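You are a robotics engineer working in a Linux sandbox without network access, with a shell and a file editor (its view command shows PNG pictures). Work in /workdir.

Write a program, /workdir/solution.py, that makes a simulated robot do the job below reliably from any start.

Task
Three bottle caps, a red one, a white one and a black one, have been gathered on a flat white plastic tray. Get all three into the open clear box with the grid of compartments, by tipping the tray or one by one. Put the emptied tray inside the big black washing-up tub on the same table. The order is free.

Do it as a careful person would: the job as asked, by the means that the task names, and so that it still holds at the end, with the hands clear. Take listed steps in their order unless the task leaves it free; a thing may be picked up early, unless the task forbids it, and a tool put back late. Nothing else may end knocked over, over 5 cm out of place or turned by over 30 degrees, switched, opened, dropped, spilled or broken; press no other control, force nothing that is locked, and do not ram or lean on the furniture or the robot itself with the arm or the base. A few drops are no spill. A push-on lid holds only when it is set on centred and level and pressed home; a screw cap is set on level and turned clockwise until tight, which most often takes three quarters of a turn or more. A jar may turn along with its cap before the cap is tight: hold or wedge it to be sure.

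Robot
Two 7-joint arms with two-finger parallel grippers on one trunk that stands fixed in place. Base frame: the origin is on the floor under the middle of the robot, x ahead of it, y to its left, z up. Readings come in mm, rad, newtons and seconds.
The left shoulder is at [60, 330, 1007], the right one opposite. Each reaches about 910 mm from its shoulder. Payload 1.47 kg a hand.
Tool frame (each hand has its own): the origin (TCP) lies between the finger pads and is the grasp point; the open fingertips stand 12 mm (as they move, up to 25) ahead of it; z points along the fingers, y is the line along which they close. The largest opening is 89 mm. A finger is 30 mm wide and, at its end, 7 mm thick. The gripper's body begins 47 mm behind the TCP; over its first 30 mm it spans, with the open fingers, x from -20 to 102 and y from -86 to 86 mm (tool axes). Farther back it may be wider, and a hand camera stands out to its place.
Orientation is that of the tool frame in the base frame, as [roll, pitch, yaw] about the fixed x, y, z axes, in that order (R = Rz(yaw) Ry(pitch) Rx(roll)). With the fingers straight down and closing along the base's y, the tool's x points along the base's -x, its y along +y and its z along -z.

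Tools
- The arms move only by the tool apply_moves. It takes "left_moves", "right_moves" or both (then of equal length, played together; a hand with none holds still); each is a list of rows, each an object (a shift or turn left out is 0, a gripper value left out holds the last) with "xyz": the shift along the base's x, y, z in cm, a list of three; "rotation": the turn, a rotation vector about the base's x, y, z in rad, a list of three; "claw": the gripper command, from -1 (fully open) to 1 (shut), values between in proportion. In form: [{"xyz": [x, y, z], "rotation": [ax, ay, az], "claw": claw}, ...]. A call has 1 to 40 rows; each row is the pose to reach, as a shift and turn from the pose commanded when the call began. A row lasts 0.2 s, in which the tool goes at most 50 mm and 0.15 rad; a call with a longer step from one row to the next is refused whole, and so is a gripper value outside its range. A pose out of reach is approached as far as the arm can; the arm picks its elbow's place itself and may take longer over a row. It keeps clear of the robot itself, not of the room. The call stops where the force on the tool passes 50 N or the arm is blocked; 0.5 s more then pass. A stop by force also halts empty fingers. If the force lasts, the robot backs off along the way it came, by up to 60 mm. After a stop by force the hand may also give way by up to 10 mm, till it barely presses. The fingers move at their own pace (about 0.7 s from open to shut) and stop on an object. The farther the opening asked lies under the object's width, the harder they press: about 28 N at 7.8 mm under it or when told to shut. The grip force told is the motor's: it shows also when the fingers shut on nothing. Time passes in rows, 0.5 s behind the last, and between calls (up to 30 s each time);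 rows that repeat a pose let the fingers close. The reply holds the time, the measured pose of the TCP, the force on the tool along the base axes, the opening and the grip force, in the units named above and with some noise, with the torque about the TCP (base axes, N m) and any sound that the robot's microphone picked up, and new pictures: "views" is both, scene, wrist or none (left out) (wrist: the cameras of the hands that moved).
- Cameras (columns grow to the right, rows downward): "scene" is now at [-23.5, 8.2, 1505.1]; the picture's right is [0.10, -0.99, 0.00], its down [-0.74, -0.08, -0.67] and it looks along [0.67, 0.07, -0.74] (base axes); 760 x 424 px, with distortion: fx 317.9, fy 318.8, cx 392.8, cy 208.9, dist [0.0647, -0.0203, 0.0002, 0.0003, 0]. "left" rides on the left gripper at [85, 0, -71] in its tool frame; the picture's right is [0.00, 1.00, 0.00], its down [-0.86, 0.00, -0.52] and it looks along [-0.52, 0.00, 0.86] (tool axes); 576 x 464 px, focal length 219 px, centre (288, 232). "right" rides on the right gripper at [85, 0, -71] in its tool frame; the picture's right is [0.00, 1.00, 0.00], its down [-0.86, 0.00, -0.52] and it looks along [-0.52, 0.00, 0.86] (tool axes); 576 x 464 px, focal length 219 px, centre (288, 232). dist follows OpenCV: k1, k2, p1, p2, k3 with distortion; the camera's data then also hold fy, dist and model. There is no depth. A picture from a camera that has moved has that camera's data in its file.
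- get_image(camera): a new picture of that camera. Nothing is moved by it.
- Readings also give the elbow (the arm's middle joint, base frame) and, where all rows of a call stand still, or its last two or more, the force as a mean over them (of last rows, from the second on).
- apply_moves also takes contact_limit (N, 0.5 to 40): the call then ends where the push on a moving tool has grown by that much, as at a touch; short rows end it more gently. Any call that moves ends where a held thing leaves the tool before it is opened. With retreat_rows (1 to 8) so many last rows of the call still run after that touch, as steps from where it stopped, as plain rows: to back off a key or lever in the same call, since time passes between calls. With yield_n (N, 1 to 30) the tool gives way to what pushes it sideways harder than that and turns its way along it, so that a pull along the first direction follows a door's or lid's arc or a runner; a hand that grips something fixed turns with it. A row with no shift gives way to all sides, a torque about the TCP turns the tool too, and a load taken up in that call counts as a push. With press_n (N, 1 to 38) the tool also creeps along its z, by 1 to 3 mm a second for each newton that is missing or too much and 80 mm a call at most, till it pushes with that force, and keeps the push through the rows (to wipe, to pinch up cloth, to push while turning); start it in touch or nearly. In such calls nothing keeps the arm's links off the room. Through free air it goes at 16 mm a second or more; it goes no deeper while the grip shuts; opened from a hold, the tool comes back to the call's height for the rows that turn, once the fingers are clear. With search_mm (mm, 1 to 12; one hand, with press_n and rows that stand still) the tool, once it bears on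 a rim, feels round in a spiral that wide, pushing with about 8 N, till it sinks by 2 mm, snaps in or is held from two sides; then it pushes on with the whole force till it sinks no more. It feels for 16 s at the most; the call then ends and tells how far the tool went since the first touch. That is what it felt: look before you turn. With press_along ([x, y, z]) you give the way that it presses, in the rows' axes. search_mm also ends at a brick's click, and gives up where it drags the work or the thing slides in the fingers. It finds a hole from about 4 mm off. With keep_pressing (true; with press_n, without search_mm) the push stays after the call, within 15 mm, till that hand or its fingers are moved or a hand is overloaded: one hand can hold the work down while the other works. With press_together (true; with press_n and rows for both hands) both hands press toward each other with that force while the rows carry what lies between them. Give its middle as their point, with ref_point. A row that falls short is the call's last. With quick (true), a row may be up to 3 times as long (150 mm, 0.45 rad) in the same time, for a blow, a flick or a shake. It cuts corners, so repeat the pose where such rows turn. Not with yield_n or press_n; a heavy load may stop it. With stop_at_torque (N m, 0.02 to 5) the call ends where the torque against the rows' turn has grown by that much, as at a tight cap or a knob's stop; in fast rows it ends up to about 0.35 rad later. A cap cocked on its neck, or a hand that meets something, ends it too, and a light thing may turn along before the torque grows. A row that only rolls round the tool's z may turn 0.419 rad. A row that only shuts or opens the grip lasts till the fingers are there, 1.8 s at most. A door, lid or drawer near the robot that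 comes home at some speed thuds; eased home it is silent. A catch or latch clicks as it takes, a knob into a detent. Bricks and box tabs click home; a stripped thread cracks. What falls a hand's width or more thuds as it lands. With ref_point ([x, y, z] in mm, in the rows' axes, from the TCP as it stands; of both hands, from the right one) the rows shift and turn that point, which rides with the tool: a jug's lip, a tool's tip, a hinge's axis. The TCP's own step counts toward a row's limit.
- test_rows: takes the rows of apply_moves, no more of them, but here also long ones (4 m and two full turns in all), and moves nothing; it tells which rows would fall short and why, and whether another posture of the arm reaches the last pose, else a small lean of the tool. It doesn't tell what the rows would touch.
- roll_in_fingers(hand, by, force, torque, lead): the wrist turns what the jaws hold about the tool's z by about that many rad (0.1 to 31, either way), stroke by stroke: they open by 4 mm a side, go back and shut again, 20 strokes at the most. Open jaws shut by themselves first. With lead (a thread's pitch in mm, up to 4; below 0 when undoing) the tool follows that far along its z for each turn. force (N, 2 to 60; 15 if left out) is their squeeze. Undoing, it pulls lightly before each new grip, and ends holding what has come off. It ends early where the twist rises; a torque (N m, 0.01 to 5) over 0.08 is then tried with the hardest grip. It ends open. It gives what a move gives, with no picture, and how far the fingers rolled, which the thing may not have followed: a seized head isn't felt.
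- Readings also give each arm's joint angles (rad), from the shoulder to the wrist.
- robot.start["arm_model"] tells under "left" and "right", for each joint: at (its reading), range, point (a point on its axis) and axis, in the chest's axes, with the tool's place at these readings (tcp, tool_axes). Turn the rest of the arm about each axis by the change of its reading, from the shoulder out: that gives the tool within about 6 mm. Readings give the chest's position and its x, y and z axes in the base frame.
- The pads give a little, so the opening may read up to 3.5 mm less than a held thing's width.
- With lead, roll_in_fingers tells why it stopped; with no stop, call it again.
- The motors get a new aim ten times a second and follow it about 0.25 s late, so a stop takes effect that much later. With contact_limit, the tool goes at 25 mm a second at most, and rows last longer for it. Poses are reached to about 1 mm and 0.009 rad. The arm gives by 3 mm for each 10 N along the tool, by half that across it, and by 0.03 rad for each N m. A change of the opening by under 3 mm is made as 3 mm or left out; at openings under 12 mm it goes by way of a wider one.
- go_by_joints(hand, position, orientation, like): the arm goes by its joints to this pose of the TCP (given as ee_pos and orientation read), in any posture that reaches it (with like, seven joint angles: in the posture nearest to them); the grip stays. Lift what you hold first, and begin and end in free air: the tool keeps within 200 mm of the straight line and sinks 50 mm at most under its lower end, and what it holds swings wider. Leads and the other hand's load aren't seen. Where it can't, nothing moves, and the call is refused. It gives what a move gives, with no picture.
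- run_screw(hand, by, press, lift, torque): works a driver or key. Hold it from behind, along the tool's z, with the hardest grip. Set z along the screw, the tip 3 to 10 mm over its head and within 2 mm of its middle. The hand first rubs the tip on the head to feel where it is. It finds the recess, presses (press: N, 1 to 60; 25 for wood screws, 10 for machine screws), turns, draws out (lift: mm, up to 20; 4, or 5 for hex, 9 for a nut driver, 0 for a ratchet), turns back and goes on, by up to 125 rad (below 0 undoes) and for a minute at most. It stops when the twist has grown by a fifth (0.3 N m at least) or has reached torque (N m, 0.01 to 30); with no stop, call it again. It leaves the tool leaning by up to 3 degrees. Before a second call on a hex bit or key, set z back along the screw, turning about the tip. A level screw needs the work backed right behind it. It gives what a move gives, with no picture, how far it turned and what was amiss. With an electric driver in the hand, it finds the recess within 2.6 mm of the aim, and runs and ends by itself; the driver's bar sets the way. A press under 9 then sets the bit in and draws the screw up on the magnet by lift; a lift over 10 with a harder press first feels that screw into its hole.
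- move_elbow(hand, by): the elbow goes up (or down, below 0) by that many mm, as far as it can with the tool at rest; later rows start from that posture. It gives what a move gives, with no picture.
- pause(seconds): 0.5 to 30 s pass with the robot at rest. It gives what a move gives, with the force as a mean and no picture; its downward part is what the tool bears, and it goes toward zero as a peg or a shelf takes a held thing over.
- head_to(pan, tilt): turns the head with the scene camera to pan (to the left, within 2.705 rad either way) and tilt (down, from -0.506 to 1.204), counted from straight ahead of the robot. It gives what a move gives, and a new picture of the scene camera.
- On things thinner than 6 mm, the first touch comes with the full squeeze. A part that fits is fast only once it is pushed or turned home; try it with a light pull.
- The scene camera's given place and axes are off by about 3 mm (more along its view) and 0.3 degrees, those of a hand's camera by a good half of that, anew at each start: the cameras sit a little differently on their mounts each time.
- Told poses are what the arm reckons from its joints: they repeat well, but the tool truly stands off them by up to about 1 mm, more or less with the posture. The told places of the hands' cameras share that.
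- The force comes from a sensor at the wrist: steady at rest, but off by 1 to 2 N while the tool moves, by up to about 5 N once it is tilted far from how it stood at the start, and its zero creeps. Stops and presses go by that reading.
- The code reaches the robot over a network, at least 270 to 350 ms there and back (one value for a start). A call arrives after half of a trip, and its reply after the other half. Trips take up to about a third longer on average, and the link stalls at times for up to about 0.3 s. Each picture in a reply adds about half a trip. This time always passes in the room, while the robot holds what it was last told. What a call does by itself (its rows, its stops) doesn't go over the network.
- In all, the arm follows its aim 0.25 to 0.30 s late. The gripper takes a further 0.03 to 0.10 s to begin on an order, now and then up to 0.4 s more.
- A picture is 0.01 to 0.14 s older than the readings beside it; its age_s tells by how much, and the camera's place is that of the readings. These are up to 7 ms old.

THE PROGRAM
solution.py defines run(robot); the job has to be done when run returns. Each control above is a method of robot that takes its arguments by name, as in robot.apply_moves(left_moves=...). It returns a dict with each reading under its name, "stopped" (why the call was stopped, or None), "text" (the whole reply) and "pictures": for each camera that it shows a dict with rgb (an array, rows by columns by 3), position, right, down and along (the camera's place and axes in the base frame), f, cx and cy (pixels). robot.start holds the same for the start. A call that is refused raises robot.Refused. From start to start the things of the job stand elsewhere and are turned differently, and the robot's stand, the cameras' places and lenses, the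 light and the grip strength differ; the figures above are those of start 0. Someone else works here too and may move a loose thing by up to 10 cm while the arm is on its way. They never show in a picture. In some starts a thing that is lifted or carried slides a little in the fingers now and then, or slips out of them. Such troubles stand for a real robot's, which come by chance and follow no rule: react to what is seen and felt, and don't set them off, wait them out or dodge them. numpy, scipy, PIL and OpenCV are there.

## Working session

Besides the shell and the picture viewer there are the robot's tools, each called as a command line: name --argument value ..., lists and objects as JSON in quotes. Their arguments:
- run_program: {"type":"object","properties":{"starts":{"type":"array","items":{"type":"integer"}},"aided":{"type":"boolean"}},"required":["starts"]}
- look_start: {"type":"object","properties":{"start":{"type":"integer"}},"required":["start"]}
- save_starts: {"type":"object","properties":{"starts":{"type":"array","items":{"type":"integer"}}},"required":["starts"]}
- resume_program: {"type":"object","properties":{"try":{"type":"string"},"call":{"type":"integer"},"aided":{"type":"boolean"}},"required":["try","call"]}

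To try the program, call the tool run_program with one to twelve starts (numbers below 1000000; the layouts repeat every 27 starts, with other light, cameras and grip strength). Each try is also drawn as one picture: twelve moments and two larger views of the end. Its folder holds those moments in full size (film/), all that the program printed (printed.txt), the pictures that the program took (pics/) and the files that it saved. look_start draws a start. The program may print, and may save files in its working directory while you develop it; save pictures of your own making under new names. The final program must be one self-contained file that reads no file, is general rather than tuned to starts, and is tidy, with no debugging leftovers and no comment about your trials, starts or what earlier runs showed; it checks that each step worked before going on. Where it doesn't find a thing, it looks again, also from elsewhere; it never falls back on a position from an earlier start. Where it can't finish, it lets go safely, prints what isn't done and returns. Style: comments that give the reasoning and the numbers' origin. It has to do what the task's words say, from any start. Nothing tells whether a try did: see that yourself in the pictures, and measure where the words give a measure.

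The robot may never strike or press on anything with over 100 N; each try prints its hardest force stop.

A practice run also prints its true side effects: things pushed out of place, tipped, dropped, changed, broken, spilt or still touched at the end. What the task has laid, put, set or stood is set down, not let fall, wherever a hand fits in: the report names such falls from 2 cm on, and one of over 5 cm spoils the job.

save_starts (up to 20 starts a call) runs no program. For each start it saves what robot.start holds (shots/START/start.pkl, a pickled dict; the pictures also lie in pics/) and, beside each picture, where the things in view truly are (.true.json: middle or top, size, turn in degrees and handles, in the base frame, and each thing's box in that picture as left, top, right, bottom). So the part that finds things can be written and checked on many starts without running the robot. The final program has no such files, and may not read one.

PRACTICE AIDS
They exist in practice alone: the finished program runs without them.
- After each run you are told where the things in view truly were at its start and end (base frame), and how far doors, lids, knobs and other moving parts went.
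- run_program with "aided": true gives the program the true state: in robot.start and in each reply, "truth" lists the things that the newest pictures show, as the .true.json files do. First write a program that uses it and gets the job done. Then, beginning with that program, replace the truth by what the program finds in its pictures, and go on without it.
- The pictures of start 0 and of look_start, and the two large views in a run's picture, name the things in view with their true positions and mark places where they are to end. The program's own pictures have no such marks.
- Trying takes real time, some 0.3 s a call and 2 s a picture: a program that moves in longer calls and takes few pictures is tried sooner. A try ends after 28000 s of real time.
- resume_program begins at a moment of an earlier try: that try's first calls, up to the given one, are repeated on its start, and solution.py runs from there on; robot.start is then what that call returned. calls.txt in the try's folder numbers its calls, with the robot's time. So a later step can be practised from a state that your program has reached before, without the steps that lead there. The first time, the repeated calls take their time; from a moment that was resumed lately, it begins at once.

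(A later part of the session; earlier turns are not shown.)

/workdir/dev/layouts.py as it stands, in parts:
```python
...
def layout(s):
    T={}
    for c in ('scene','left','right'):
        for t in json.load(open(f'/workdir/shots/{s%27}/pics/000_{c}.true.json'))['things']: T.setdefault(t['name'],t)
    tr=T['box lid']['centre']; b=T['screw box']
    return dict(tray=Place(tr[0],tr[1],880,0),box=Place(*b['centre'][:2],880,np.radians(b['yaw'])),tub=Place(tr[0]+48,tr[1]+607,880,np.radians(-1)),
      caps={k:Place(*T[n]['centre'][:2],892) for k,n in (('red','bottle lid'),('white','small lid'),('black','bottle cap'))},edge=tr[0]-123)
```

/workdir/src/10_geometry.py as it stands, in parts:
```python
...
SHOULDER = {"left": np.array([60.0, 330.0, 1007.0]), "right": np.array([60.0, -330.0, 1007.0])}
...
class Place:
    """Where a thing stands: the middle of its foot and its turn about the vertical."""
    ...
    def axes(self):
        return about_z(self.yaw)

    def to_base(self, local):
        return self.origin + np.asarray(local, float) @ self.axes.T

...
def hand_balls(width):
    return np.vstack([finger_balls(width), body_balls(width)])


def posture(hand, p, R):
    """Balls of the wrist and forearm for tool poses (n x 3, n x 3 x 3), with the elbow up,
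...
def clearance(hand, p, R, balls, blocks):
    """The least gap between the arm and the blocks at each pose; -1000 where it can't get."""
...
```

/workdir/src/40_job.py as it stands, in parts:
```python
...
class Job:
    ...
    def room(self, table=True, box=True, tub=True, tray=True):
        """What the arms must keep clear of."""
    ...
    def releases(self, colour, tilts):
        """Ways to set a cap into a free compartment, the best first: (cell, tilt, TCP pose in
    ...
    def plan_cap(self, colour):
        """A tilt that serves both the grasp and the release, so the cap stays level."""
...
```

```bash
cd /workdir && cat dev/fake.py dev/spy.py dev/layouts.py dev/viz.py; cat runs/009_start4/log.txt | cut -c1-220 | head -150
```

```text
TRAY,BOX,TUB='tray','box','tub'
NAMES=dict(red='bottle lid',white='small lid',black='bottle cap')
def _true(k,z):
    if k=='tray': t=TR['box lid']; return Place(*t['centre'][:2],z,np.radians(t['yaw']+90))
    if k=='box': t=TR['screw box']; return Place(*t['centre'][:2],z,np.radians(t['yaw']))
    t=TR['wash tub']; return Place(*t['top'][:2],z,np.radians(t['yaw']+90))
E0=[]
def find_things(pic,z,found):
    E0.append(TR['wash tub']['top'][0]-171); return {k:_true(k,z) for k in('tray','box','tub')}
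def find_near(k,pic,g,r):
    p=_true(k,g.z); return p if p.apart(g)<r else None
def find_edge(pic,tray): return Place(E0[0],tray.y,tray.z)
def find_caps(pic,wanted,tray,box,edge):
    out={}
    for c in wanted:
        t=TR[NAMES[c]]
        if np.any(np.abs(box.to_local(t['centre'])[:2])>BOX_HALF): out[c]=Place(*t['centre'][:2],t['foot_top_z'][0]-880+tray.z)
    return out
def cell_with_cap(pic,c,box,used):
    q=box.to_local(TR[NAMES[c]]['centre'])[:2]; d=np.abs(np.array(CELLS)-q).max(1); k=int(np.argmin(d))
    print('   cap',c,TR[NAMES[c]],'cell',k,(q-CELLS[k]).round())
    return k if d[k]<25 else None
def tray_in_tub(pic,tub): print(TR['box lid']); return True


# ---- development only: logs every call, and saves every picture's truth
import pickle, time
TR={}; LOG=[]
def _upd(r):
    for t in r.get('truth',[]):
        if t['name']=='bottle cap' and t.get('size')!=[32.0,32.0,20.0]: continue
        TR[t['name']]=t
class Spy:
    def __init__(s,r): s.r=r; s.start=r.start; s.Refused=r.Refused; _upd(r.start); s.f=open('log.txt','w'); s.n=0; s.rd=dict(r.start)
    def __getattr__(s,n):
        def f(**k):
            import sys
            fr=sys._getframe(1); st=[]
            while fr and len(st)<6: st.append(fr.f_code.co_name); fr=fr.f_back
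            st=[a for a in st if a not in('play','look','head_picture','run','do','_run','<module>','_run_code')]
            s.n+=1
            try: r=getattr(s.r,n)(**k)
            except s.Refused as e:
                print(s.n,n,'REFUSED',e,file=s.f,flush=True); raise
            _upd(r)
            if 'left_ee_pos' in r:
                s.rd.update(r)
                h='left' if 'left_moves' in k or k.get('hand')=='left' else 'right'
                print(s.n,'<'.join(st[:3]),r['t'],h[0],r[h+'_ee_pos'],[round(a,1) for a in r[h+'_joint angles']],r[h+'_width'],r[h+'_grasp_force'],r[h+'_wrist_force'],(r['stopped'] or '')[:110],[l for l in r['text'].split('\n') if 'sound' in l or 'hear' in l] or '',file=s.f,flush=True)
            elif n=='test_rows' and 'every row' not in r['text']: print(s.n,n,r['text'][:250],file=s.f,flush=True)
            for c,pic in r.get('pictures',{}).items():
                print(s.n,'picture',c,'<'.join(st[:3]),file=s.f,flush=True)
                q={a:b for a,b in pic.items() if a!='rgb'}; q['png']=cv2.imencode('.png',pic['rgb'])[1]
                LOG.append(dict(n=s.n,cam=c,pic=q,why=st,truth={a:dict(b) for a,b in TR.items()},fresh=[t['name'] for t in r.get('truth',[])],
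                   rd={a:b for a,b in s.rd.items() if a not in('pictures','truth','text','arm_model')}))
            return r
        return f
_run=run
def run(robot):
    t=time.process_time()
    try: _run(Spy(robot))
    finally:
        pickle.dump(LOG,open('log.pkl','wb')); print('cpu',round(time.process_time()-t))
import json
def layout(s):
    T={}
    for c in ('scene','left','right'):
        for t in json.load(open(f'/workdir/shots/{s%27}/pics/000_{c}.true.json'))['things']: T.setdefault(t['name'],t)
    tr=T['box lid']['centre']; b=T['screw box']
    return dict(tray=Place(tr[0],tr[1],880,0),box=Place(*b['centre'][:2],880,np.radians(b['yaw'])),tub=Place(tr[0]+48,tr[1]+607,880,np.radians(-1)),
      caps={k:Place(*T[n]['centre'][:2],892) for k,n in (('red','bottle lid'),('white','small lid'),('black','bottle cap'))},edge=tr[0]-123)
import numpy as np,cv2,pickle
def proj(c,P):
    d=np.asarray(P,float)-c['position']; z=d@c['along']
    x=(d@c['right'])/z;y=(d@c['down'])/z
    if 'dist' in c:
        k1,k2,p1,p2,k3=c['dist'];r=x*x+y*y;g=1+k1*r+k2*r*r+k3*r**3
        x,y=x*g+2*p1*x*y+p2*(r+2*x*x),y*g+p1*(r+2*y*y)+2*p2*x*y
    return np.stack([c['cx']+c['f']*x,c['cy']+c.get('fy',c['f'])*y],-1)
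def top(c,ctr,z,hx,hy,S,yaw=0,grid=50,gam=.7):
    a=np.arange(hx,-hx,-1/S);b=np.arange(hy,-hy,-1/S)
    A,Bm=np.meshgrid(a,b,indexing='ij')
    co,si=np.cos(yaw),np.sin(yaw)
    P=np.stack([ctr[0]+co*A-si*Bm,ctr[1]+si*A+co*Bm,np.full_like(A,z)],-1)
    m=proj(c,P).astype(np.float32)
    im=cv2.remap(c['rgb'][:,:,::-1].copy(),m[...,0],m[...,1],cv2.INTER_CUBIC)
    im=(255*(im/255.)**gam).astype(np.uint8)
    if grid:
      for x in range(-int(hx//grid)*grid,int(hx),grid):
        for y in range(-int(hy//grid)*grid,int(hy),grid):
            cv2.circle(im,(int((hy-y)*S),int((hx-x)*S)),3 if x==y==0 else 1,(0,0,255),-1)
    return im
def load(f,cam): return pickle.load(open(f,'rb'))['pictures'][cam]
1 park 1.4 l [378.3, 98.8, 1199.7] [0.8, -0.2, -0.2, 1.6, -0.0, 1.8, -2.5] 88.8 0.1 [-0.1, -0.5, 0.2]  
2 park 5.4 l [290.1, 490.2, 1230.0] [-0.3, -0.5, -0.2, 1.7, -0.1, 1.9, 0.1] 88.8 0.1 [-0.2, -0.5, 0.2]  
3 park 9.4 r [289.6, -490.3, 1230.0] [-0.3, -0.5, -0.2, 1.7, -0.1, 1.9, 0.1] 88.8 0.0 [0.0, -0.1, 0.1]  
4 survey 10.8 r [289.9, -490.1, 1230.0] [-0.3, -0.5, -0.2, 1.7, -0.1, 1.9, 0.1] 88.8 0.1 [0.0, 0.0, 0.2]  
4 picture scene survey
6 move<travel<look_down_at 15.0 r [524.6, -219.6, 1057.4] [0.0, -0.2, 0.2, 2.1, -0.0, 1.0, 0.3] 88.8 0.0 [0.4, -0.6, -0.2]  
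7 picture right look_down_at<look_at_tray
9 move<travel<take_cap 19.9 r [656.9, -294.6, 975.1] [-0.1, 0.2, 0.1, 1.9, 0.1, 0.7, -0.3] 68.0 0.1 [-0.1, -0.9, -0.1]  
10 picture right take_cap<move_cap
11 move<take_cap<move_cap 21.9 r [656.0, -293.7, 947.1] [-0.1, 0.2, 0.1, 1.9, 0.1, 0.6, -0.3] 68.0 0.1 [0.1, -0.6, 0.2]  
12 feel<feel_table<take_cap 26.7 r [656.9, -294.0, 914.7] [-0.1, 0.3, 0.1, 2.0, 0.1, 0.6, -0.3] 68.0 0.0 [0.2, -0.8, 0.7] stopped in row 20 (right hand): the force on the tool changed by as much as was asked; the command
13 move<take_cap<move_cap 28.2 r [656.1, -293.9, 920.5] [-0.1, 0.3, 0.1, 2.0, 0.1, 0.6, -0.3] 68.0 0.0 [0.2, -0.7, -0.2]  
14 fingers<take_cap<move_cap 30.5 r [656.2, -293.8, 921.4] [-0.1, 0.3, 0.1, 2.0, 0.1, 0.6, -0.3] 45.6 21.9 [0.1, -0.8, 0.2]  
15 move<take_cap<move_cap 32.4 r [656.9, -293.9, 975.8] [-0.1, 0.2, 0.1, 1.9, 0.1, 0.7, -0.3] 45.6 21.4 [0.4, -0.9, 0.0]  
17 move<travel<put_cap 35.4 r [679.7, -226.2, 1052.4] [-0.0, 0.3, 0.2, 1.5, 0.1, 1.1, -0.4] 44.9 16.4 [0.2, -0.9, 0.3]  
18 move<travel<put_cap 37.7 r [704.5, -87.9, 1048.9] [0.1, 0.6, 0.3, 1.0, -0.0, 1.3, -0.6] 44.9 16.3 [0.1, -0.3, 0.6]  
19 move<travel<put_cap 39.8 r [716.8, -13.9, 972.4] [0.2, 0.9, 0.4, 0.9, -0.0, 1.2, -0.9] 44.9 16.2 [-0.1, -0.3, 1.6]  
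20 picture right put_cap<move_cap
21 move<put_cap<move_cap 41.6 r [716.8, -13.2, 972.8] [0.2, 0.9, 0.4, 0.9, -0.0, 1.2, -0.9] 44.9 16.6 [-0.1, -0.2, 1.1]  
22 feel<put_cap<move_cap 45.4 r [716.8, -13.5, 934.4] [0.2, 0.9, 0.4, 1.0, -0.0, 1.1, -0.9] 44.9 16.2 [-0.1, -0.2, 1.1]  
23 fingers<put_cap<move_cap 46.9 r [716.7, -13.4, 934.4] [0.2, 0.9, 0.4, 1.0, -0.0, 1.1, -0.9] 50.1 0.1 [-0.1, -0.1, 1.4]  
24 move<put_cap<move_cap 48.8 r [715.6, -13.9, 972.2] [0.2, 0.8, 0.4, 0.9, -0.0, 1.2, -0.9] 50.1 0.1 [-0.3, -0.3, 1.0]  
25 picture right put_cap<move_cap
27 move<travel<take_cap 54.3 r [716.6, -166.4, 1105.3] [-0.0, 0.6, 0.3, 0.9, 0.1, 1.4, -0.5] 64.0 0.0 [-0.2, -0.3, 0.6]  
28 move<travel<take_cap 56.5 r [594.6, -181.9, 1031.4] [-0.0, 0.0, 0.3, 1.9, 0.1, 0.9, -0.4] 64.0 0.0 [0.0, -0.7, 0.4]  
29 move<travel<take_cap 58.6 r [586.9, -149.0, 976.4] [0.1, 0.1, 0.3, 2.0, -0.1, 0.8, 0.3] 64.0 0.1 [0.3, -0.9, 0.2]  
30 picture right take_cap<move_cap
31 move<take_cap<move_cap 60.7 r [587.0, -150.1, 945.7] [0.1, 0.1, 0.3, 2.0, -0.1, 0.7, 0.3] 64.0 0.0 [0.1, -0.9, 0.2]  
32 move<take_cap<move_cap 62.8 r [587.4, -150.2, 921.5] [0.1, 0.2, 0.3, 2.1, -0.2, 0.6, 0.3] 64.0 0.1 [0.2, -0.8, 0.2]  
33 fingers<take_cap<move_cap 65.0 r [587.5, -150.1, 921.7] [0.1, 0.2, 0.3, 2.1, -0.2, 0.6, 0.3] 41.2 16.8 [0.3, -0.7, 0.1]  
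34 move<take_cap<move_cap 67.0 r [586.5, -149.9, 976.4] [0.1, 0.1, 0.3, 2.0, -0.1, 0.8, 0.3] 41.2 16.9 [0.1, -0.6, -0.2]  
35 move<move_cap 72.5 r [586.1, -149.9, 1001.1] [0.1, 0.1, 0.3, 1.9, -0.1, 0.9, 0.3] 41.2 16.9 [0.2, -0.9, 0.0]  
37 move<travel<look_down_at 74.3 r [529.7, -168.9, 1026.8] [0.1, -0.2, 0.3, 2.1, 0.1, 0.9, -0.0] 88.8 0.1 [0.3, -0.6, 0.2]  ['heard: thud']
38 picture right look_down_at<search_cap<move_cap
40 move<travel<take_cap 78.2 r [584.8, -145.9, 976.8] [0.1, 0.1, 0.3, 2.0, -0.1, 0.8, 0.3] 64.0 0.2 [0.3, -0.5, 0.1]  
41 picture right take_cap<move_cap
42 move<take_cap<move_cap 80.4 r [584.1, -146.1, 946.0] [0.1, 0.1, 0.3, 2.0, -0.2, 0.7, 0.3] 64.0 0.0 [0.2, -0.9, -0.1]  
43 move<take_cap<move_cap 82.7 r [585.0, -145.8, 921.3] [0.1, 0.2, 0.3, 2.1, -0.2, 0.6, 0.3] 64.0 0.1 [0.3, -0.8, 0.1]  
44 fingers<take_cap<move_cap 85.0 r [585.3, -145.9, 921.8] [0.1, 0.2, 0.3, 2.1, -0.2, 0.6, 0.3] 41.2 16.3 [0.1, -0.7, 0.1]  
45 move<take_cap<move_cap 86.9 r [584.9, -145.8, 976.0] [0.1, 0.1, 0.3, 2.0, -0.1, 0.8, 0.3] 41.2 16.3 [0.3, -0.8, -0.1]  
46 move<move_cap 91.7 r [584.7, -145.8, 1000.7] [0.1, 0.1, 0.3, 1.9, -0.1, 0.9, 0.3] 41.2 16.1 [0.2, -0.5, -0.3]  
48 move<travel<look_down_at 93.6 r [527.8, -165.6, 1026.9] [0.1, -0.2, 0.3, 2.1, 0.1, 0.9, -0.0] 88.8 0.0 [0.1, -0.9, 0.1]  
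49 picture right look_down_at<search_cap<move_cap
51 move<travel<take_cap 97.6 r [586.3, -199.3, 976.6] [0.0, 0.0, 0.2, 2.0, -0.0, 0.8, -0.0] 63.6 0.0 [0.0, -0.5, -0.1]  
52 picture right take_cap<move_cap
53 move<take_cap<move_cap 99.6 r [585.5, -197.3, 946.6] [0.0, 0.1, 0.2, 2.1, -0.0, 0.7, 0.0] 63.6 0.1 [0.4, -0.6, 0.1]  
54 move<take_cap<move_cap 101.9 r [586.1, -198.9, 920.6] [0.0, 0.1, 0.2, 2.1, -0.0, 0.6, 0.0] 63.6 0.0 [0.3, -0.5, 0.2]  
55 fingers<take_cap<move_cap 104.2 r [586.1, -198.9, 920.9] [0.0, 0.1, 0.2, 2.1, -0.0, 0.6, 0.0] 40.4 16.5 [0.3, -0.7, 0.3]  
56 move<take_cap<move_cap 106.1 r [585.8, -199.0, 976.5] [0.0, 0.0, 0.2, 2.1, -0.0, 0.8, -0.0] 40.4 17.2 [0.1, -0.7, -0.1]  
57 move<move_cap 113.7 r [585.4, -199.1, 1000.8] [0.0, 0.0, 0.2, 2.0, 0.0, 0.8, -0.0] 40.4 16.8 [0.2, -0.6, -0.3]  
59 move<travel<look_down_at 115.7 r [527.3, -213.1, 1027.3] [0.0, -0.2, 0.2, 2.2, 0.1, 0.9, -0.0] 88.8 0.0 [0.3, -0.7, 0.2]  
60 picture right look_down_at<search_cap<move_cap
62 move<travel<take_cap 119.7 r [565.6, -179.3, 974.2] [0.0, 0.0, 0.3, 2.1, -0.0, 0.8, 0.0] 64.0 0.0 [0.2, -0.9, 0.2]  
63 picture right take_cap<move_cap
64 move<take_cap<move_cap 121.7 r [566.4, -180.3, 944.4] [0.0, 0.0, 0.2, 2.2, -0.0, 0.7, 0.0] 64.0 0.1 [0.3, -0.7, -0.1]  
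65 move<take_cap<move_cap 124.0 r [565.9, -179.6, 919.6] [0.0, 0.1, 0.2, 2.2, -0.0, 0.6, 0.1] 64.0 0.0 [0.3, -0.6, 0.3]  
66 fingers<take_cap<move_cap 125.5 r [565.8, -179.6, 919.7] [0.0, 0.1, 0.2, 2.2, -0.0, 0.6, 0.1] 36.0 0.1 [0.1, -0.6, 0.3]  
67 fingers<take_cap<move_cap 127.0 r [565.7, -179.6, 920.1] [0.0, 0.1, 0.2, 2.2, -0.0, 0.6, 0.1] 20.0 27.8 [0.6, -1.2, 1.7]  
68 move<take_cap<move_cap 128.9 r [566.1, -179.3, 973.3] [0.0, 0.0, 0.2, 2.1, -0.0, 0.8, 0.0] 20.0 28.0 [0.2, -0.5, -0.2]  
69 move<move_cap 135.5 r [566.2, -179.4, 998.2] [0.0, -0.0, 0.2, 2.1, -0.0, 0.8, 0.0] 20.0 28.0 [0.0, -0.5, -0.3]  
71 move<travel<look_down_at 137.5 r [507.7, -196.3, 1027.0] [0.1, -0.3, 0.2, 2.2, 0.1, 0.9, -0.1] 88.8 0.1 [0.0, -0.7, 0.1]  
72 picture right look_down_at<search_cap<move_cap
74 move<travel<take_cap 141.7 r [554.4, -145.8, 976.5] [0.0, 0.0, 0.4, 2.1, -0.2, 0.8, 0.7] 64.0 0.2 [-0.2, -0.7, 0.0]  
75 picture right take_cap<move_cap
76 move<take_cap<move_cap 143.8 r [553.9, -146.6, 946.3] [0.0, 0.1, 0.4, 2.1, -0.2, 0.7, 0.7] 64.0 0.0 [0.3, -0.8, -0.3]  
77 move<take_cap<move_cap 146.2 r [553.4, -146.8, 920.7] [0.0, 0.1, 0.4, 2.2, -0.3, 0.7, 0.7] 64.0 0.1 [0.0, -0.7, -0.3]  
78 fingers<take_cap<move_cap 148.4 r [553.5, -146.6, 921.1] [0.0, 0.1, 0.4, 2.2, -0.3, 0.7, 0.7] 41.2 16.8 [0.1, -0.6, -0.1]  
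79 move<take_cap<move_cap 150.3 r [553.1, -146.0, 976.2] [0.0, 0.0, 0.4, 2.1, -0.2, 0.8, 0.6] 41.2 16.9 [0.3, -0.7, -0.5]  
80 move<move_cap 156.7 r [553.8, -146.1, 1001.1] [0.0, 0.0, 0.4, 2.0, -0.2, 0.9, 0.6] 41.2 16.6 [0.3, -0.5, -0.4]  
82 move<travel<look_down_at 159.2 r [496.0, -167.0, 1027.3] [0.0, -0.3, 0.3, 2.2, 0.1, 0.9, -0.1] 88.8 0.0 [0.1, -0.6, 0.2]  ['heard: thud']
83 picture right look_down_at<search_cap<move_cap
85 move<travel<take_cap 163.3 r [537.3, -224.9, 976.1] [-0.0, -0.1, 0.2, 2.2, 0.1, 0.8, -0.1] 63.6 0.0 [0.0, -0.6, 0.0]  
86 picture right take_cap<move_cap
87 move<take_cap<move_cap 165.4 r [536.6, -224.7, 947.3] [-0.0, -0.1, 0.2, 2.3, 0.1, 0.7, -0.1] 63.6 0.0 [-0.1, -0.6, 0.1]  
88 move<take_cap<move_cap 167.7 r [536.8, -224.7, 919.9] [-0.0, -0.1, 0.3, 2.3, 0.0, 0.6, -0.1] 63.6 0.0 [0.1, -0.5, 0.2]  
89 fingers<take_cap<move_cap 169.9 r [536.9, -224.7, 920.3] [-0.0, -0.1, 0.3, 2.3, 0.0, 0.6, -0.1] 40.4 17.2 [0.1, -0.6, 0.1]  
90 move<take_cap<move_cap 171.8 r [537.0, -224.4, 976.1] [-0.0, -0.1, 0.2, 2.2, 0.1, 0.7, -0.1] 40.0 16.0 [-0.1, -0.4, -0.3]  
91 move<move_cap 178.4 r [537.3, -224.7, 1001.4] [-0.0, -0.2, 0.2, 2.2, 0.1, 0.8, -0.1] 40.0 16.9 [0.0, -0.5, 0.1]  
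93 move<travel<take_cap 181.8 r [638.9, -218.0, 977.3] [-0.0, 0.2, 0.2, 1.9, -0.1, 0.7, 0.1] 53.6 0.0 [0.3, -0.5, -0.1]  ['heard: thud']
94 picture right take_cap<move_cap
95 move<take_cap<move_cap 183.8 r [638.8, -218.4, 948.5] [-0.0, 0.2, 0.2, 2.0, -0.1, 0.6, 0.2] 53.6 0.0 [0.0, -0.6, 0.2]  
96 move<take_cap<move_cap 186.2 r [638.9, -217.7, 922.9] [-0.0, 0.2, 0.2, 2.0, -0.1, 0.6, 0.2] 53.6 0.0 [0.3, -0.7, 0.2]  
97 fingers<take_cap<move_cap 188.4 r [638.7, -217.7, 922.7] [-0.0, 0.2, 0.2, 2.0, -0.1, 0.6, 0.2] 31.2 17.1 [0.0, -0.6, 0.1]  
98 move<take_cap<move_cap 190.3 r [639.0, -217.5, 977.6] [-0.0, 0.2, 0.2, 1.9, -0.1, 0.7, 0.1] 31.2 16.3 [0.1, -0.5, -0.3]  
99 move<move_cap 196.8 r [639.1, -217.3, 1002.7] [-0.0, 0.1, 0.2, 1.9, -0.1, 0.8, 0.1] 31.2 16.6 [0.0, -0.6, -0.3]  
101 move<travel<look_down_at 198.8 r [579.1, -230.1, 1027.5] [-0.0, -0.1, 0.2, 2.0, 0.0, 0.9, -0.0] 88.8 0.0 [0.0, -0.8, 0.1]  ['heard: thud']
102 picture right look_down_at<search_cap<move_cap
104 move<travel<take_cap 202.4 r [626.4, -217.1, 977.2] [-0.0, 0.1, 0.2, 2.0, -0.1, 0.7, 0.1] 54.0 0.0 [-0.2, -0.6, 0.3]  
105 picture right take_cap<move_cap
106 move<take_cap<move_cap 204.5 r [625.8, -218.5, 948.1] [-0.0, 0.2, 0.2, 2.0, -0.1, 0.6, 0.1] 54.0 0.0 [0.0, -0.8, -0.1]  
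107 move<take_cap<move_cap 206.8 r [625.9, -218.6, 922.5] [-0.0, 0.2, 0.2, 2.1, -0.1, 0.5, 0.1] 54.0 0.0 [0.0, -1.0, 0.0]  
108 fingers<take_cap<move_cap 209.0 r [625.8, -218.7, 923.0] [-0.0, 0.2, 0.2, 2.1, -0.1, 0.6, 0.1] 30.8 16.5 [0.0, -0.8, 0.0]  
109 move<take_cap<move_cap 210.9 r [626.1, -217.4, 977.4] [-0.0, 0.1, 0.2, 2.0, -0.1, 0.7, 0.1] 30.8 16.0 [0.0, -0.8, -0.1]  
110 move<move_cap 218.4 r [625.8, -217.5, 1002.1] [-0.0, 0.1, 0.2, 1.9, -0.1, 0.8, 0.1] 30.8 16.6 [0.2, -0.9, -0.2]  
112 move<travel<look_down_at 220.4 r [566.6, -229.7, 1027.6] [-0.0, -0.1, 0.2, 2.1, 0.0, 0.9, -0.0] 88.8 0.0 [0.4, -0.8, -0.1]  
113 picture right look_down_at<search_cap<move_cap
115 move<travel<take_cap 224.6 r [650.9, -172.8, 977.8] [-0.0, 0.3, 0.3, 1.8, 0.1, 0.8, -0.5] 54.0 0.1 [-0.1, -0.9, 0.5]  
116 picture right take_cap<move_cap
117 move<take_cap<move_cap 226.6 r [650.8, -173.0, 948.4] [-0.0, 0.3, 0.3, 1.9, 0.1, 0.7, -0.5] 54.0 0.1 [-0.2, -0.9, 0.6]  
118 move<take_cap<move_cap 228.9 r [650.2, -173.0, 922.6] [-0.0, 0.3, 0.3, 1.9, 0.1, 0.6, -0.5] 54.0 0.1 [0.0, -0.8, 0.7]  
119 fingers<take_cap<move_cap 231.2 r [650.2, -173.0, 922.4] [-0.0, 0.3, 0.3, 1.9, 0.1, 0.6, -0.5] 31.2 16.6 [0.0, -0.7, 0.9]  
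120 move<take_cap<move_cap 233.1 r [650.2, -173.1, 977.9] [-0.0, 0.3, 0.3, 1.8, 0.1, 0.8, -0.5] 31.2 16.9 [-0.1, -0.7, 0.5]  
121 move<move_cap 238.4 r [650.1, -173.1, 1002.9] [-0.0, 0.2, 0.3, 1.8, 0.1, 0.8, -0.5] 31.2 16.6 [0.0, -0.5, 0.4]  
123 move<travel<look_down_at 240.7 r [592.0, -189.0, 1026.6] [0.0, 0.0, 0.2, 1.9, -0.0, 0.9, 0.0] 88.8 0.1 [0.1, -0.7, 0.0]  
124 picture right look_down_at<search_cap<move_cap
126 move<travel<take_cap 244.4 r [637.3, -196.2, 1011.7] [0.0, 0.2, 0.2, 1.8, 0.0, 0.8, -0.1] 54.0 0.0 [-0.1, -0.7, 0.4]  
127 move<travel<take_cap 245.9 r [658.7, -193.0, 976.2] [0.0, 0.2, 0.2, 1.8, 0.0, 0.7, -0.2] 54.0 0.0 [-0.1, -0.9, 0.4]  
128 picture right take_cap<move_cap
129 move<take_cap<move_cap 247.9 r [659.9, -193.0, 948.8] [0.0, 0.3, 0.2, 1.9, 0.0, 0.7, -0.2] 54.0 0.1 [-0.3, -0.8, 0.7]  
130 move<take_cap<move_cap 250.3 r [659.3, -192.9, 923.4] [0.0, 0.3, 0.2, 1.9, 0.0, 0.6, -0.2] 54.0 0.0 [-0.1, -1.1, 0.3]  
131 fingers<take_cap<move_cap 252.5 r [659.2, -193.0, 923.0] [0.0, 0.3, 0.2, 1.9, 0.0, 0.6, -0.2] 31.2 22.1 [-0.1, -0.9, 0.2]  
132 move<take_cap<move_cap 254.4 r [659.2, -192.8, 977.3] [0.0, 0.2, 0.2, 1.8, 0.0, 0.7, -0.2] 31.2 21.5 [-0.2, -0.6, 0.1]  
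133 move<move_cap 260.2 r [659.5, -193.2, 1002.5] [0.0, 0.2, 0.2, 1.8, 0.0, 0.8, -0.2] 31.2 21.6 [0.0, -0.8, 0.4]  
135 move<travel<look_down_at 262.2 r [600.2, -206.1, 1027.2] [0.0, 0.0, 0.2, 1.9, -0.0, 0.9, -0.0] 88.8 0.0 [0.3, -0.6, 0.0]  
136 picture right look_down_at<search_cap<move_cap
138 move<travel<take_cap 265.8 r [648.4, -201.2, 977.8] [0.0, 0.2, 0.2, 1.9, -0.0, 0.7, -0.0] 54.0 0.1 [0.2, -0.7, 0.0]  
139 picture right take_cap<move_cap
140 move<take_cap<move_cap 267.8 r [647.8, -201.1, 948.5] [0.0, 0.2, 0.2, 1.9, -0.0, 0.6, -0.0] 54.0 0.0 [-0.1, -0.6, 0.1]  
141 move<take_cap<move_cap 270.1 r [647.9, -200.9, 922.4] [0.0, 0.3, 0.2, 2.0, -0.1, 0.6, -0.0] 54.0 0.1 [0.0, -0.7, 0.4]  
142 fingers<take_cap<move_cap 272.4 r [647.9, -200.9, 922.5] [0.0, 0.3, 0.2, 2.0, -0.1, 0.6, -0.0] 31.2 15.7 [0.0, -0.7, 0.3]  
143 move<take_cap<move_cap 274.3 r [648.6, -201.1, 977.9] [0.0, 0.2, 0.2, 1.9, -0.0, 0.7, -0.0] 31.2 16.2 [0.1, -0.7, 0.1]  
144 move<move_cap 281.0 r [648.2, -201.3, 1002.3] [0.0, 0.2, 0.2, 1.8, -0.0, 0.8, -0.0] 31.2 16.2 [0.1, -0.7, 0.0]  
146 move<travel<look_down_at 282.9 r [589.1, -214.5, 1028.1] [0.0, -0.0, 0.2, 2.0, 0.0, 0.9, -0.0] 88.8 0.0 [0.0, -0.6, 0.3]  
147 picture right look_down_at<search_cap<move_cap
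149 move<travel<take_cap 286.8 r [636.6, -195.7, 976.7] [0.0, 0.2, 0.2, 1.9, -0.0, 0.7, -0.0] 54.0 0.0 [0.2, -0.6, 0.1]  
150 picture right take_cap<move_cap
151 move<take_cap<move_cap 288.8 r [636.5, -195.9, 948.7] [0.0, 0.2, 0.2, 2.0, -0.0, 0.6, -0.0] 54.0 0.1 [0.1, -0.7, 0.1]  
152 move<take_cap<move_cap 291.1 r [635.7, -196.6, 922.9] [0.0, 0.2, 0.2, 2.0, -0.0, 0.6, -0.0] 54.0 0.2 [0.2, -0.8, 0.2]  
153 fingers<take_cap<move_cap 293.2 r [635.7, -196.0, 923.2] [0.0, 0.2, 0.2, 2.0, -0.1, 0.6, 0.0] 31.2 19.0 [0.5, -0.4, 2.5]  
154 move<take_cap<move_cap 295.1 r [636.1, -196.9, 977.3] [0.0, 0.2, 0.2, 1.9, -0.0, 0.7, -0.0] 31.2 19.0 [0.2, -0.8, -0.2]  
155 move<move_cap 300.6 r [635.8, -196.6, 1001.7] [0.0, 0.1, 0.2, 1.9, -0.0, 0.8, -0.0] 31.2 18.6 [0.0, -0.6, -0.1]  
157 move<travel<look_down_at 303.7 r [523.0, -215.8, 1056.5] [0.0, -0.2, 0.2, 2.1, -0.0, 1.0, 0.3] 88.4 0.0 [0.3, -0.6, -0.2]  
158 picture right look_down_at<look_at_tray<bring_tray_to_edge
160 move<travel<slide_tray 307.3 r [734.3, -220.1, 940.3] [0.0, 0.7, 0.2, 1.2, -0.2, 1.1, 0.3] 63.6 0.0 [0.0, -0.5, 0.0]  
161 picture right slide_tray<bring_tray_to_edge<move_tray
162 move<slide_tray<bring_tray_to_edge 310.4 r [734.8, -220.8, 918.2] [0.0, 0.7, 0.2, 1.2, -0.2, 1.1, 0.3] 63.6 0.1 [0.3, -0.5, -0.2]  
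163 feel<feel_table<slide_tray 313.4 r [735.3, -220.7, 902.0] [0.0, 0.7, 0.2, 1.3, -0.2, 1.0, 0.3] 63.6 0.0 [-0.2, -0.5, 0.4] stopped in row 11 (right hand): the force on the tool changed by as much as was asked; the com
164 move<slide_tray<bring_tray_to_edge 314.7 r [735.3, -220.4, 904.9] [0.0, 0.7, 0.2, 1.3, -0.2, 1.0, 0.3] 63.6 0.0 [0.0, -0.5, 0.0]  
165 move<slide_tray<bring_tray_to_edge 318.2 r [646.5, -220.5, 905.0] [-0.0, 0.4, 0.2, 1.8, -0.2, 0.9, 0.3] 63.6 0.1 [0.3, -0.5, 0.0]  
166 move<slide_tray<bring_tray_to_edge 320.1 r [655.4, -219.4, 940.3] [0.0, 0.4, 0.2, 1.7, -0.1, 1.0, 0.3] 63.6 0.0 [-0.3, -0.4, 0.1]  
168 move<travel<look_down_at 323.0 r [445.1, -216.7, 1056.1] [0.0, -0.5, 0.2, 2.3, 0.0, 1.0, 0.2] 88.4 0.1 [0.3, -0.6, -0.2]  
169 picture right look_down_at<look_at_tray<bring_tray_to_edge
171 move<travel<move_tray 327.2 r [289.7, -489.5, 1231.3] [-0.2, -0.5, -0.2, 1.7, -0.1, 1.9, 0.1] 88.4 0.1 [0.2, -0.2, 0.0]  
173 move<travel<take_tray 331.0 l [293.6, 204.3, 1143.8] [0.1, -1.3, 0.5, 2.5, -0.0, 1.2, 0.2] 60.1 0.1 [0.2, -1.2, -0.4]  
174 move<travel<take_tray 336.9 l [388.9, -184.2, 886.3] [1.3, 0.5, -0.1, 2.3, -2.6, 1.2, 1.4] 60.1 0.1 [-0.3, 0.0, -0.6]  
175 picture scene take_tray<move_tray
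176 move<take_tray<move_tray 341.2 l [438.8, -225.2, 887.1] [1.2, 0.6, -0.1, 2.1, -2.7, 1.1, 1.4] 60.1 0.1 [-0.1, 0.4, -0.8]  
177 fingers<take_tray<move_tray 347.3 l [439.7, -228.0, 894.4] [1.2, 0.6, -0.1, 2.1, -2.7, 1.1, 1.4] 32.0 27.6 [-0.3, -0.2, 8.6]  ['heard: thud']
```

look_start --start 4

```text
t: 0.0
left_ee_pos: [378.4, 98.6, 1147.3]
left_orientation: [-3.141, 0.002, 3.138]
left_wrist_force: [0.0, 0.0, 0.0]
left_ft_torque: [0.0, 0.0, 0.0]
left_width: 88.8
left_grasp_force: 0.0
left_joint angles: [0.833, -0.257, -0.168, 1.785, -0.042, 1.607, -2.477]
left_elbow: [50.2, 354.0, 1303.9]
right_ee_pos: [346.2, -184.3, 1218.7]
right_orientation: [3.141, 0.0, 3.138]
right_wrist_force: [0.0, 0.0, 0.0]
right_ft_torque: [0.0, 0.0, 0.0]
right_width: 88.8
right_grasp_force: 0.1
right_joint angles: [1.15, -0.454, -0.433, 1.681, -0.194, 1.873, -2.442]
right_elbow: [45.1, -417.0, 1291.1]
chest position: [0.1, -0.0, 1007.1]
chest axes: [[1.0, -0.0002, 0.0], [0.0002, 1.0, 0.0], [0.0, 0.0, 1.0]]
head pan, tilt: [0.075, 0.618]
pictures: runs/010_start4/pics/000_scene.png, runs/010_start4/pics/000_right.png, runs/010_start4/pics/000_left.png
```

```bash
cd /workdir && ls runs/009_start4 runs/009_start4/pics | head -60; cat runs/009_start4/printed.txt | head -60; cat dev/kin.py; cat shots/4/pics/000_scene.true.json | head -c 5000
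```

```text
runs/009_start4:
calls.txt
film
film.png
log.pkl
log.txt
pics
printed.txt
solution.py

runs/009_start4/pics:
000_left.json
000_left.png
000_right.json
000_right.png
000_scene.json
000_scene.png
005_scene.json
005_scene.png
008_right.json
008_right.png
012_right.json
012_right.png
025_right.json
025_right.png
031_right.json
031_right.png
038_right.json
038_right.png
048_right.json
048_right.png
052_right.json
052_right.png
062_right.json
062_right.png
066_right.json
066_right.png
076_right.json
076_right.png
079_right.json
079_right.png
091_right.json
091_right.png
094_right.json
094_right.png
104_right.json
104_right.png
107_right.json
107_right.png
117_right.json
117_right.png
127_right.json
127_right.png
130_right.json
130_right.png
139_right.json
139_right.png
143_right.json
143_right.png
152_right.json
   cap white {'name': 'small lid', 'centre': [710.0, -3.0, 897.0], 'size': [46.0, 46.0, 16.0], 'yaw': 144.0, 'tilt': 12, 'foot_top_z': [883.0, 910.0]} cell 0 [7. 6.]
no clear way for the right hand; trying again
   cap red {'name': 'bottle lid', 'centre': [591.0, -145.0, 902.0], 'size': [42.0, 42.0, 20.0], 'yaw': 0.0, 'tilt': 0, 'foot_top_z': [892.0, 912.0]} cell 3 [-57. 108.]
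no clear way for the right hand; trying again
   cap red {'name': 'bottle lid', 'centre': [592.0, -197.0, 902.0], 'size': [42.0, 42.0, 20.0], 'yaw': 28.0, 'tilt': 180, 'foot_top_z': [892.0, 912.0]} cell 3 [-102.  133.]
no clear way for the right hand; trying again
   cap red {'name': 'bottle lid', 'centre': [572.0, -178.0, 913.0], 'size': [42.0, 42.0, 20.0], 'yaw': 42.0, 'tilt': 90, 'foot_top_z': [890.0, 936.0]} cell 3 [-76. 141.]
no clear way for the right hand; trying again
   cap red {'name': 'bottle lid', 'centre': [560.0, -147.0, 902.0], 'size': [42.0, 42.0, 20.0], 'yaw': 28.0, 'tilt': 0, 'foot_top_z': [892.0, 912.0]} cell 3 [-43. 136.]
no clear way for the right hand; trying again
   cap red {'name': 'bottle lid', 'centre': [543.0, -223.0, 902.0], 'size': [42.0, 42.0, 20.0], 'yaw': -58.0, 'tilt': 180, 'foot_top_z': [892.0, 912.0]} cell 3 [-100.  188.]
no clear way for the right hand; trying again
no clear way for the right hand; trying again
   cap black {'name': 'bottle cap', 'centre': [634.0, -217.0, 902.0], 'size': [32.0, 32.0, 20.0], 'yaw': -92.0, 'tilt': 180, 'foot_top_z': [892.0, 912.0]} cell 3 [-140.  107.]
no clear way for the right hand; trying again
   cap black {'name': 'bottle cap', 'centre': [657.0, -168.0, 902.0], 'size': [32.0, 32.0, 20.0], 'yaw': -83.0, 'tilt': 180, 'foot_top_z': [892.0, 912.0]} cell 3 [-110.   62.]
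no clear way for the right hand; trying again
   cap black {'name': 'bottle cap', 'centre': [667.0, -190.0, 902.0], 'size': [32.0, 32.0, 20.0], 'yaw': 146.0, 'tilt': 0, 'foot_top_z': [892.0, 912.0]} cell 3 [-134.   65.]
no clear way for the right hand; trying again
   cap black {'name': 'bottle cap', 'centre': [656.0, -199.0, 902.0], 'size': [32.0, 32.0, 20.0], 'yaw': 145.0, 'tilt': 0, 'foot_top_z': [892.0, 912.0]} cell 3 [-136.   79.]
no clear way for the right hand; trying again
   cap black {'name': 'bottle cap', 'centre': [644.0, -194.0, 902.0], 'size': [32.0, 32.0, 20.0], 'yaw': 149.0, 'tilt': 0, 'foot_top_z': [892.0, 912.0]} cell 3 [-126.   86.]
no clear way for the right hand; trying again
cpu 75
Traceback (most recent call last):
  File "solution.py", line 904, in run
    try: _run(Spy(robot))
         ~~~~^^^^^^^^^^^^
  File "solution.py", line 865, in run
    job.do()
    ~~~~~~^^
  File "solution.py", line 859, in do
    self.move_tray()
    ~~~~~~~~~~~~~~^^
  File "solution.py", line 847, in move_tray
    self.lay_tray(*self.take_tray())
                   ~~~~~~~~~~~~~~^^
  File "solution.py", line 794, in take_tray
    raise Setback("missed the tray")
<run_path>.Setback: missed the tray
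def axis_rot(a,t):
    K=np.array([[0,-a[2],a[1]],[a[2],0,-a[0]],[-a[1],a[0],0]])
    return np.eye(3)+np.sin(t)*K+(1-np.cos(t))*K@K
class Arm:
    def __init__(s,start,h):
        m=start['arm_model'][h]; c=np.array(start['chest position'])
        s.q0=np.array(m['at']); s.lim=np.array(m['range']); s.P=np.array(m['point'])+c
        s.A=np.array(m['axis']); s.A/=np.linalg.norm(s.A,axis=1)[:,None]
        s.tcp=np.array(m['tcp'])+c; s.R=Rot.from_matrix(np.array(m['tool_axes']).T).as_matrix()
    def fk(s,q):
        R=np.eye(3);t=np.zeros(3);P=[];A=[];F=[]
        for i in range(7):
            P.append(R@s.P[i]+t);A.append(R@s.A[i])
            r=axis_rot(s.A[i],q[i]-s.q0[i])
            t=t+R@(s.P[i]-r@s.P[i]);R=R@r;F.append((R,t))
        return R@s.tcp+t,R@s.R,np.array(P),np.array(A)
    def ik(s,p,R,q,it=60,rest=None):
        q=np.array(q,float)
        for k in range(it):
            x,Q,P,A=s.fk(q)
            e=np.r_[(p-x)/200,rv(R@Q.T)]
            J=np.vstack([np.cross(A,x-P).T/200,A.T])
            Ji=J.T@np.linalg.inv(J@J.T+1e-3*np.eye(6))
            dq=Ji@e
            if rest is not None and k<it-15: dq+=0.3*(np.eye(7)-Ji@J)@(rest-q)
            q=np.clip(q+dq*min(1,.4/max(1e-9,abs(dq).max())),s.lim[:,0]+.03,s.lim[:,1]-.03)
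            if np.abs(e).max()<1e-3 and (rest is None or k>it-15): return q,True
        return q,False
FWD=np.diag([1.,-1,-1])
REST=np.array([0,-.3,0,1.2,0,1.5,0])
def gj(b,h,p,R,q=None):
    a=Arm(b.r.start,h); q,ok=a.ik(np.array(p,float),R,REST if q is None else q,rest=REST if q is None else q)
    b.last=b.r.go_by_joints(hand=h,position=[float(v) for v in p],orientation=[float(v) for v in Rot.from_matrix(R).as_euler('xyz')],like=[float(v) for v in q])
    print('gj',h,ok,q.round(2),b.last[h+'_joint angles'],b.last[h+'_ee_pos'],b.last['t'],b.last['stopped'])
{"time_s": 0.0, "things": [{"name": "bottle lid", "centre": [593.0, -149.0, 902.0], "size": [42.0, 42.0, 20.0], "yaw": 2.0, "tilt": 0, "foot_top_z": [892.0, 912.0], "box": [455, 255, 469, 270]}, {"name": "screw box", "centre": [652.0, 37.0, 899.0], "size": [215.0, 149.0, 38.0], "yaw": 120.0, "tilt": 0, "foot_top_z": [880.0, 918.0], "box": [363, 225, 441, 276]}, {"name": "small lid", "centre": [664.0, -292.0, 900.0], "size": [46.0, 46.0, 16.0], "yaw": 103.0, "tilt": 0, "foot_top_z": [892.0, 908.0], "box": [497, 242, 513, 255]}, {"name": "bottle cap", "centre": [650.0, -220.0, 902.0], "size": [32.0, 32.0, 20.0], "yaw": -90.0, "tilt": 0, "foot_top_z": [892.0, 912.0], "box": [477, 244, 488, 256]}, {"name": "box lid", "centre": [610.0, -220.0, 886.0], "size": [184.0, 204.0, 12.0], "yaw": -90.0, "tilt": 0, "foot_top_z": [880.0, 892.0], "box": [451, 239, 524, 294]}, {"name": "wash tub", "top": [658.0, 387.0, 884.0], "size": [292.0, 229.0], "yaw": -91.0}, {"name": "screw box latch", "centre": [572.0, -9.0, 1085.0], "handles": [[577.0, -6.0, 1097.0]], "moves": "turns", "axis": [0.5, -0.87, 0.0], "pivot": [568.0, -11.0, 1067.0], "now": 62.0, "shut_open": [0.0, 100.0], "box": [405, 206, 431, 227]}, {"name": "screw box lid",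 "centre": [574.0, -8.0, 991.0], "handles": [[569.0, -11.0, 1063.0]], "moves": "turns", "axis": [0.5, -0.87, 0.0], "pivot": [586.0, -1.0, 918.0], "now": 96.0, "shut_open": [0.0, 100.0], "box": [380, 212, 452, 269]}]}
```

View /workdir/runs/010_start4/pics/000_scene.png

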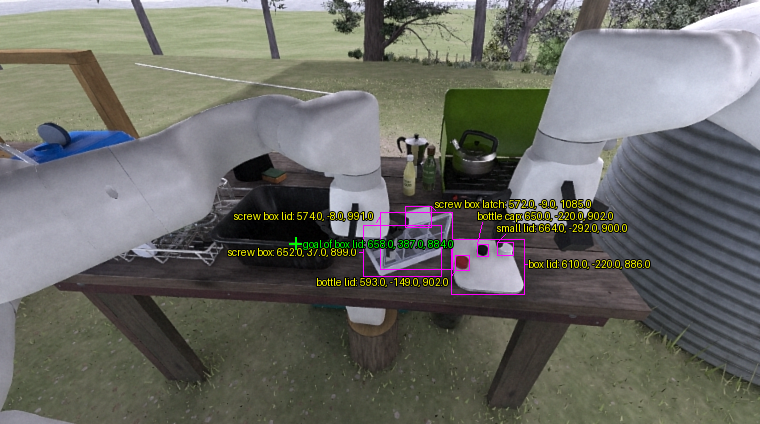

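View /workdir/runs/009_start4/film.png

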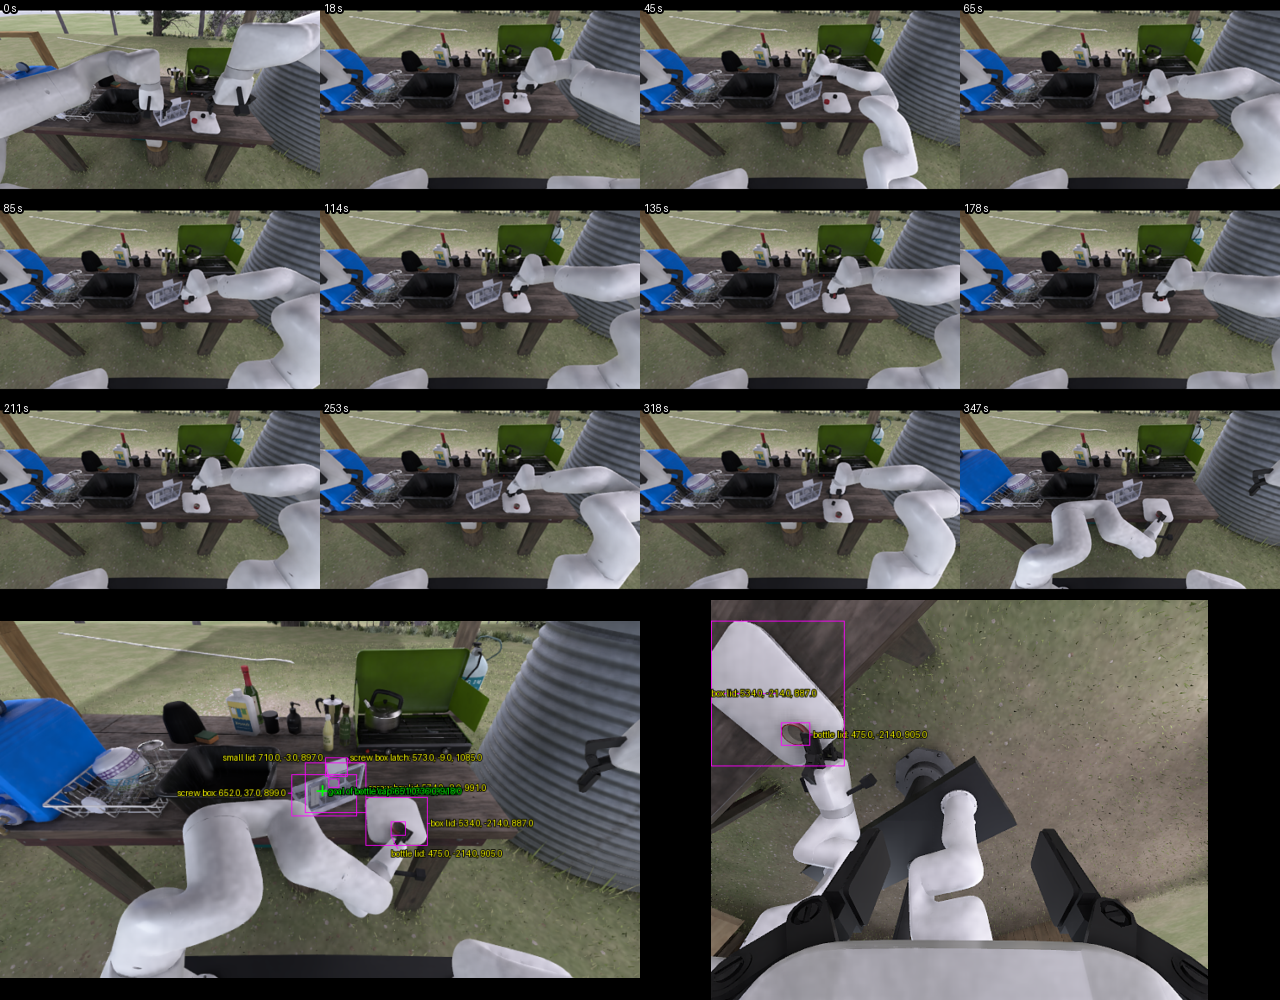

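```bash
cd /workdir && cat > dev/offline.py <<'EOF'
import sys,time,pickle
import numpy as np
def load(parts=('src/10_geometry.py','src/30_arm.py','src/40_job.py','dev/layouts.py')):
    g={'__name__':'sol'}
    import types; m=types.ModuleType('sol'); sys.modules['sol']=m
    for p in parts: exec(compile(open('/workdir/'+p).read(),p,'exec'),m.__dict__)
    return m
EOF
cat > /tmp/t1.py <<'EOF'
import sys; sys.path.insert(0,'/workdir/dev')
from offline import *
S=load()
class Rb: start={}
j=S.Job(Rb()); L=S.layout(4); j.tray,j.box,j.tub,j.caps=L['tray'],L['box'],L['tub'],L['caps']; j.edge=S.Place(L['edge'],0,880)
j.cell_of={'white':0}; del j.caps['white']
tilt=j.plan_cap('red'); print(np.degrees(tilt))
for i,(cell,t,(at,local)) in zip(range(8),j.releases('red',[tilt])):
    over=np.r_[at[:2],max(at[2]+15,92)]
    P=j.box.to_base(over);R=j.box.axes@local
    b=S.hand_balls(42)
    w=P-247*R[:,2]
    print(cell,at.round(),P.round(),np.degrees(np.arctan2(R[1,0],R[0,0])).round(),S.clearance('right',P[None],R[None],b,j.room()),[S.clearance('right',P[None],R[None],b,[k])[0].round() for k in j.room()],S.posture('right',P[None],R[None])[1:], np.linalg.norm(S.posture('right',P[None],R[None])[0][0,4]-S.SHOULDER['right']))
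EOF
python3 /tmp/t1.py
```

```text
16.0
2 [ 72. -30.  72.] [642. 114. 972.] 15.0 [28.55713585] [np.float64(32.0), np.float64(39.0), np.float64(192.0), np.float64(67.0), np.float64(29.0), np.float64(29.0), np.float64(211.0)] (array([0.46129682]), array([ True])) 623.9214728366198
2 [ 72. -30.  63.] [642. 114. 972.] 15.0 [28.55713585] [np.float64(32.0), np.float64(39.0), np.float64(192.0), np.float64(67.0), np.float64(29.0), np.float64(29.0), np.float64(211.0)] (array([0.46129682]), array([ True])) 623.9214728366198
2 [ 72. -36.  63.] [647. 117. 972.] 15.0 [25.46109799] [np.float64(38.0), np.float64(41.0), np.float64(186.0), np.float64(67.0), np.float64(29.0), np.float64(25.0), np.float64(214.0)] (array([0.45636908]), array([ True])) 629.6341039242415
2 [ 70. -36.  76.] [648. 116. 972.] 30.0 [28.61738308] [np.float64(35.0), np.float64(32.0), np.float64(192.0), np.float64(67.0), np.float64(29.0), np.float64(36.0), np.float64(215.0)] (array([0.14932536]), array([ True])) 624.3268058392391
2 [ 70. -30.  72.] [643. 113. 972.] 30.0 [28.61738308] [np.float64(29.0), np.float64(30.0), np.float64(197.0), np.float64(67.0), np.float64(29.0), np.float64(39.0), np.float64(212.0)] (array([0.15172301]), array([ True])) 618.5750878602215
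1 [  3. -31.  72.] [677.  55. 972.] -0.0 [28.61738308] [np.float64(39.0), np.float64(29.0), np.float64(154.0), np.float64(67.0), np.float64(29.0), np.float64(81.0), np.float64(165.0)] (array([0.65281251]), array([ True])) 624.7478492025152
2 [ 69. -36.  76.] [649. 115. 972.] 45.0 [28.38032919] [np.float64(38.0), np.float64(28.0), np.float64(201.0), np.float64(67.0), np.float64(29.0), np.float64(50.0), np.float64(219.0)] (array([0.16481308]), array([ True])) 624.4635672611677
1 [ -3. -31.  72.] [680.  50. 972.] 60.0 [28.35614486] [np.float64(39.0), np.float64(28.0), np.float64(181.0), np.float64(67.0), np.float64(29.0), np.float64(97.0), np.float64(167.0)] (array([0.58628394]), array([ True])) 622.3621716346247
```

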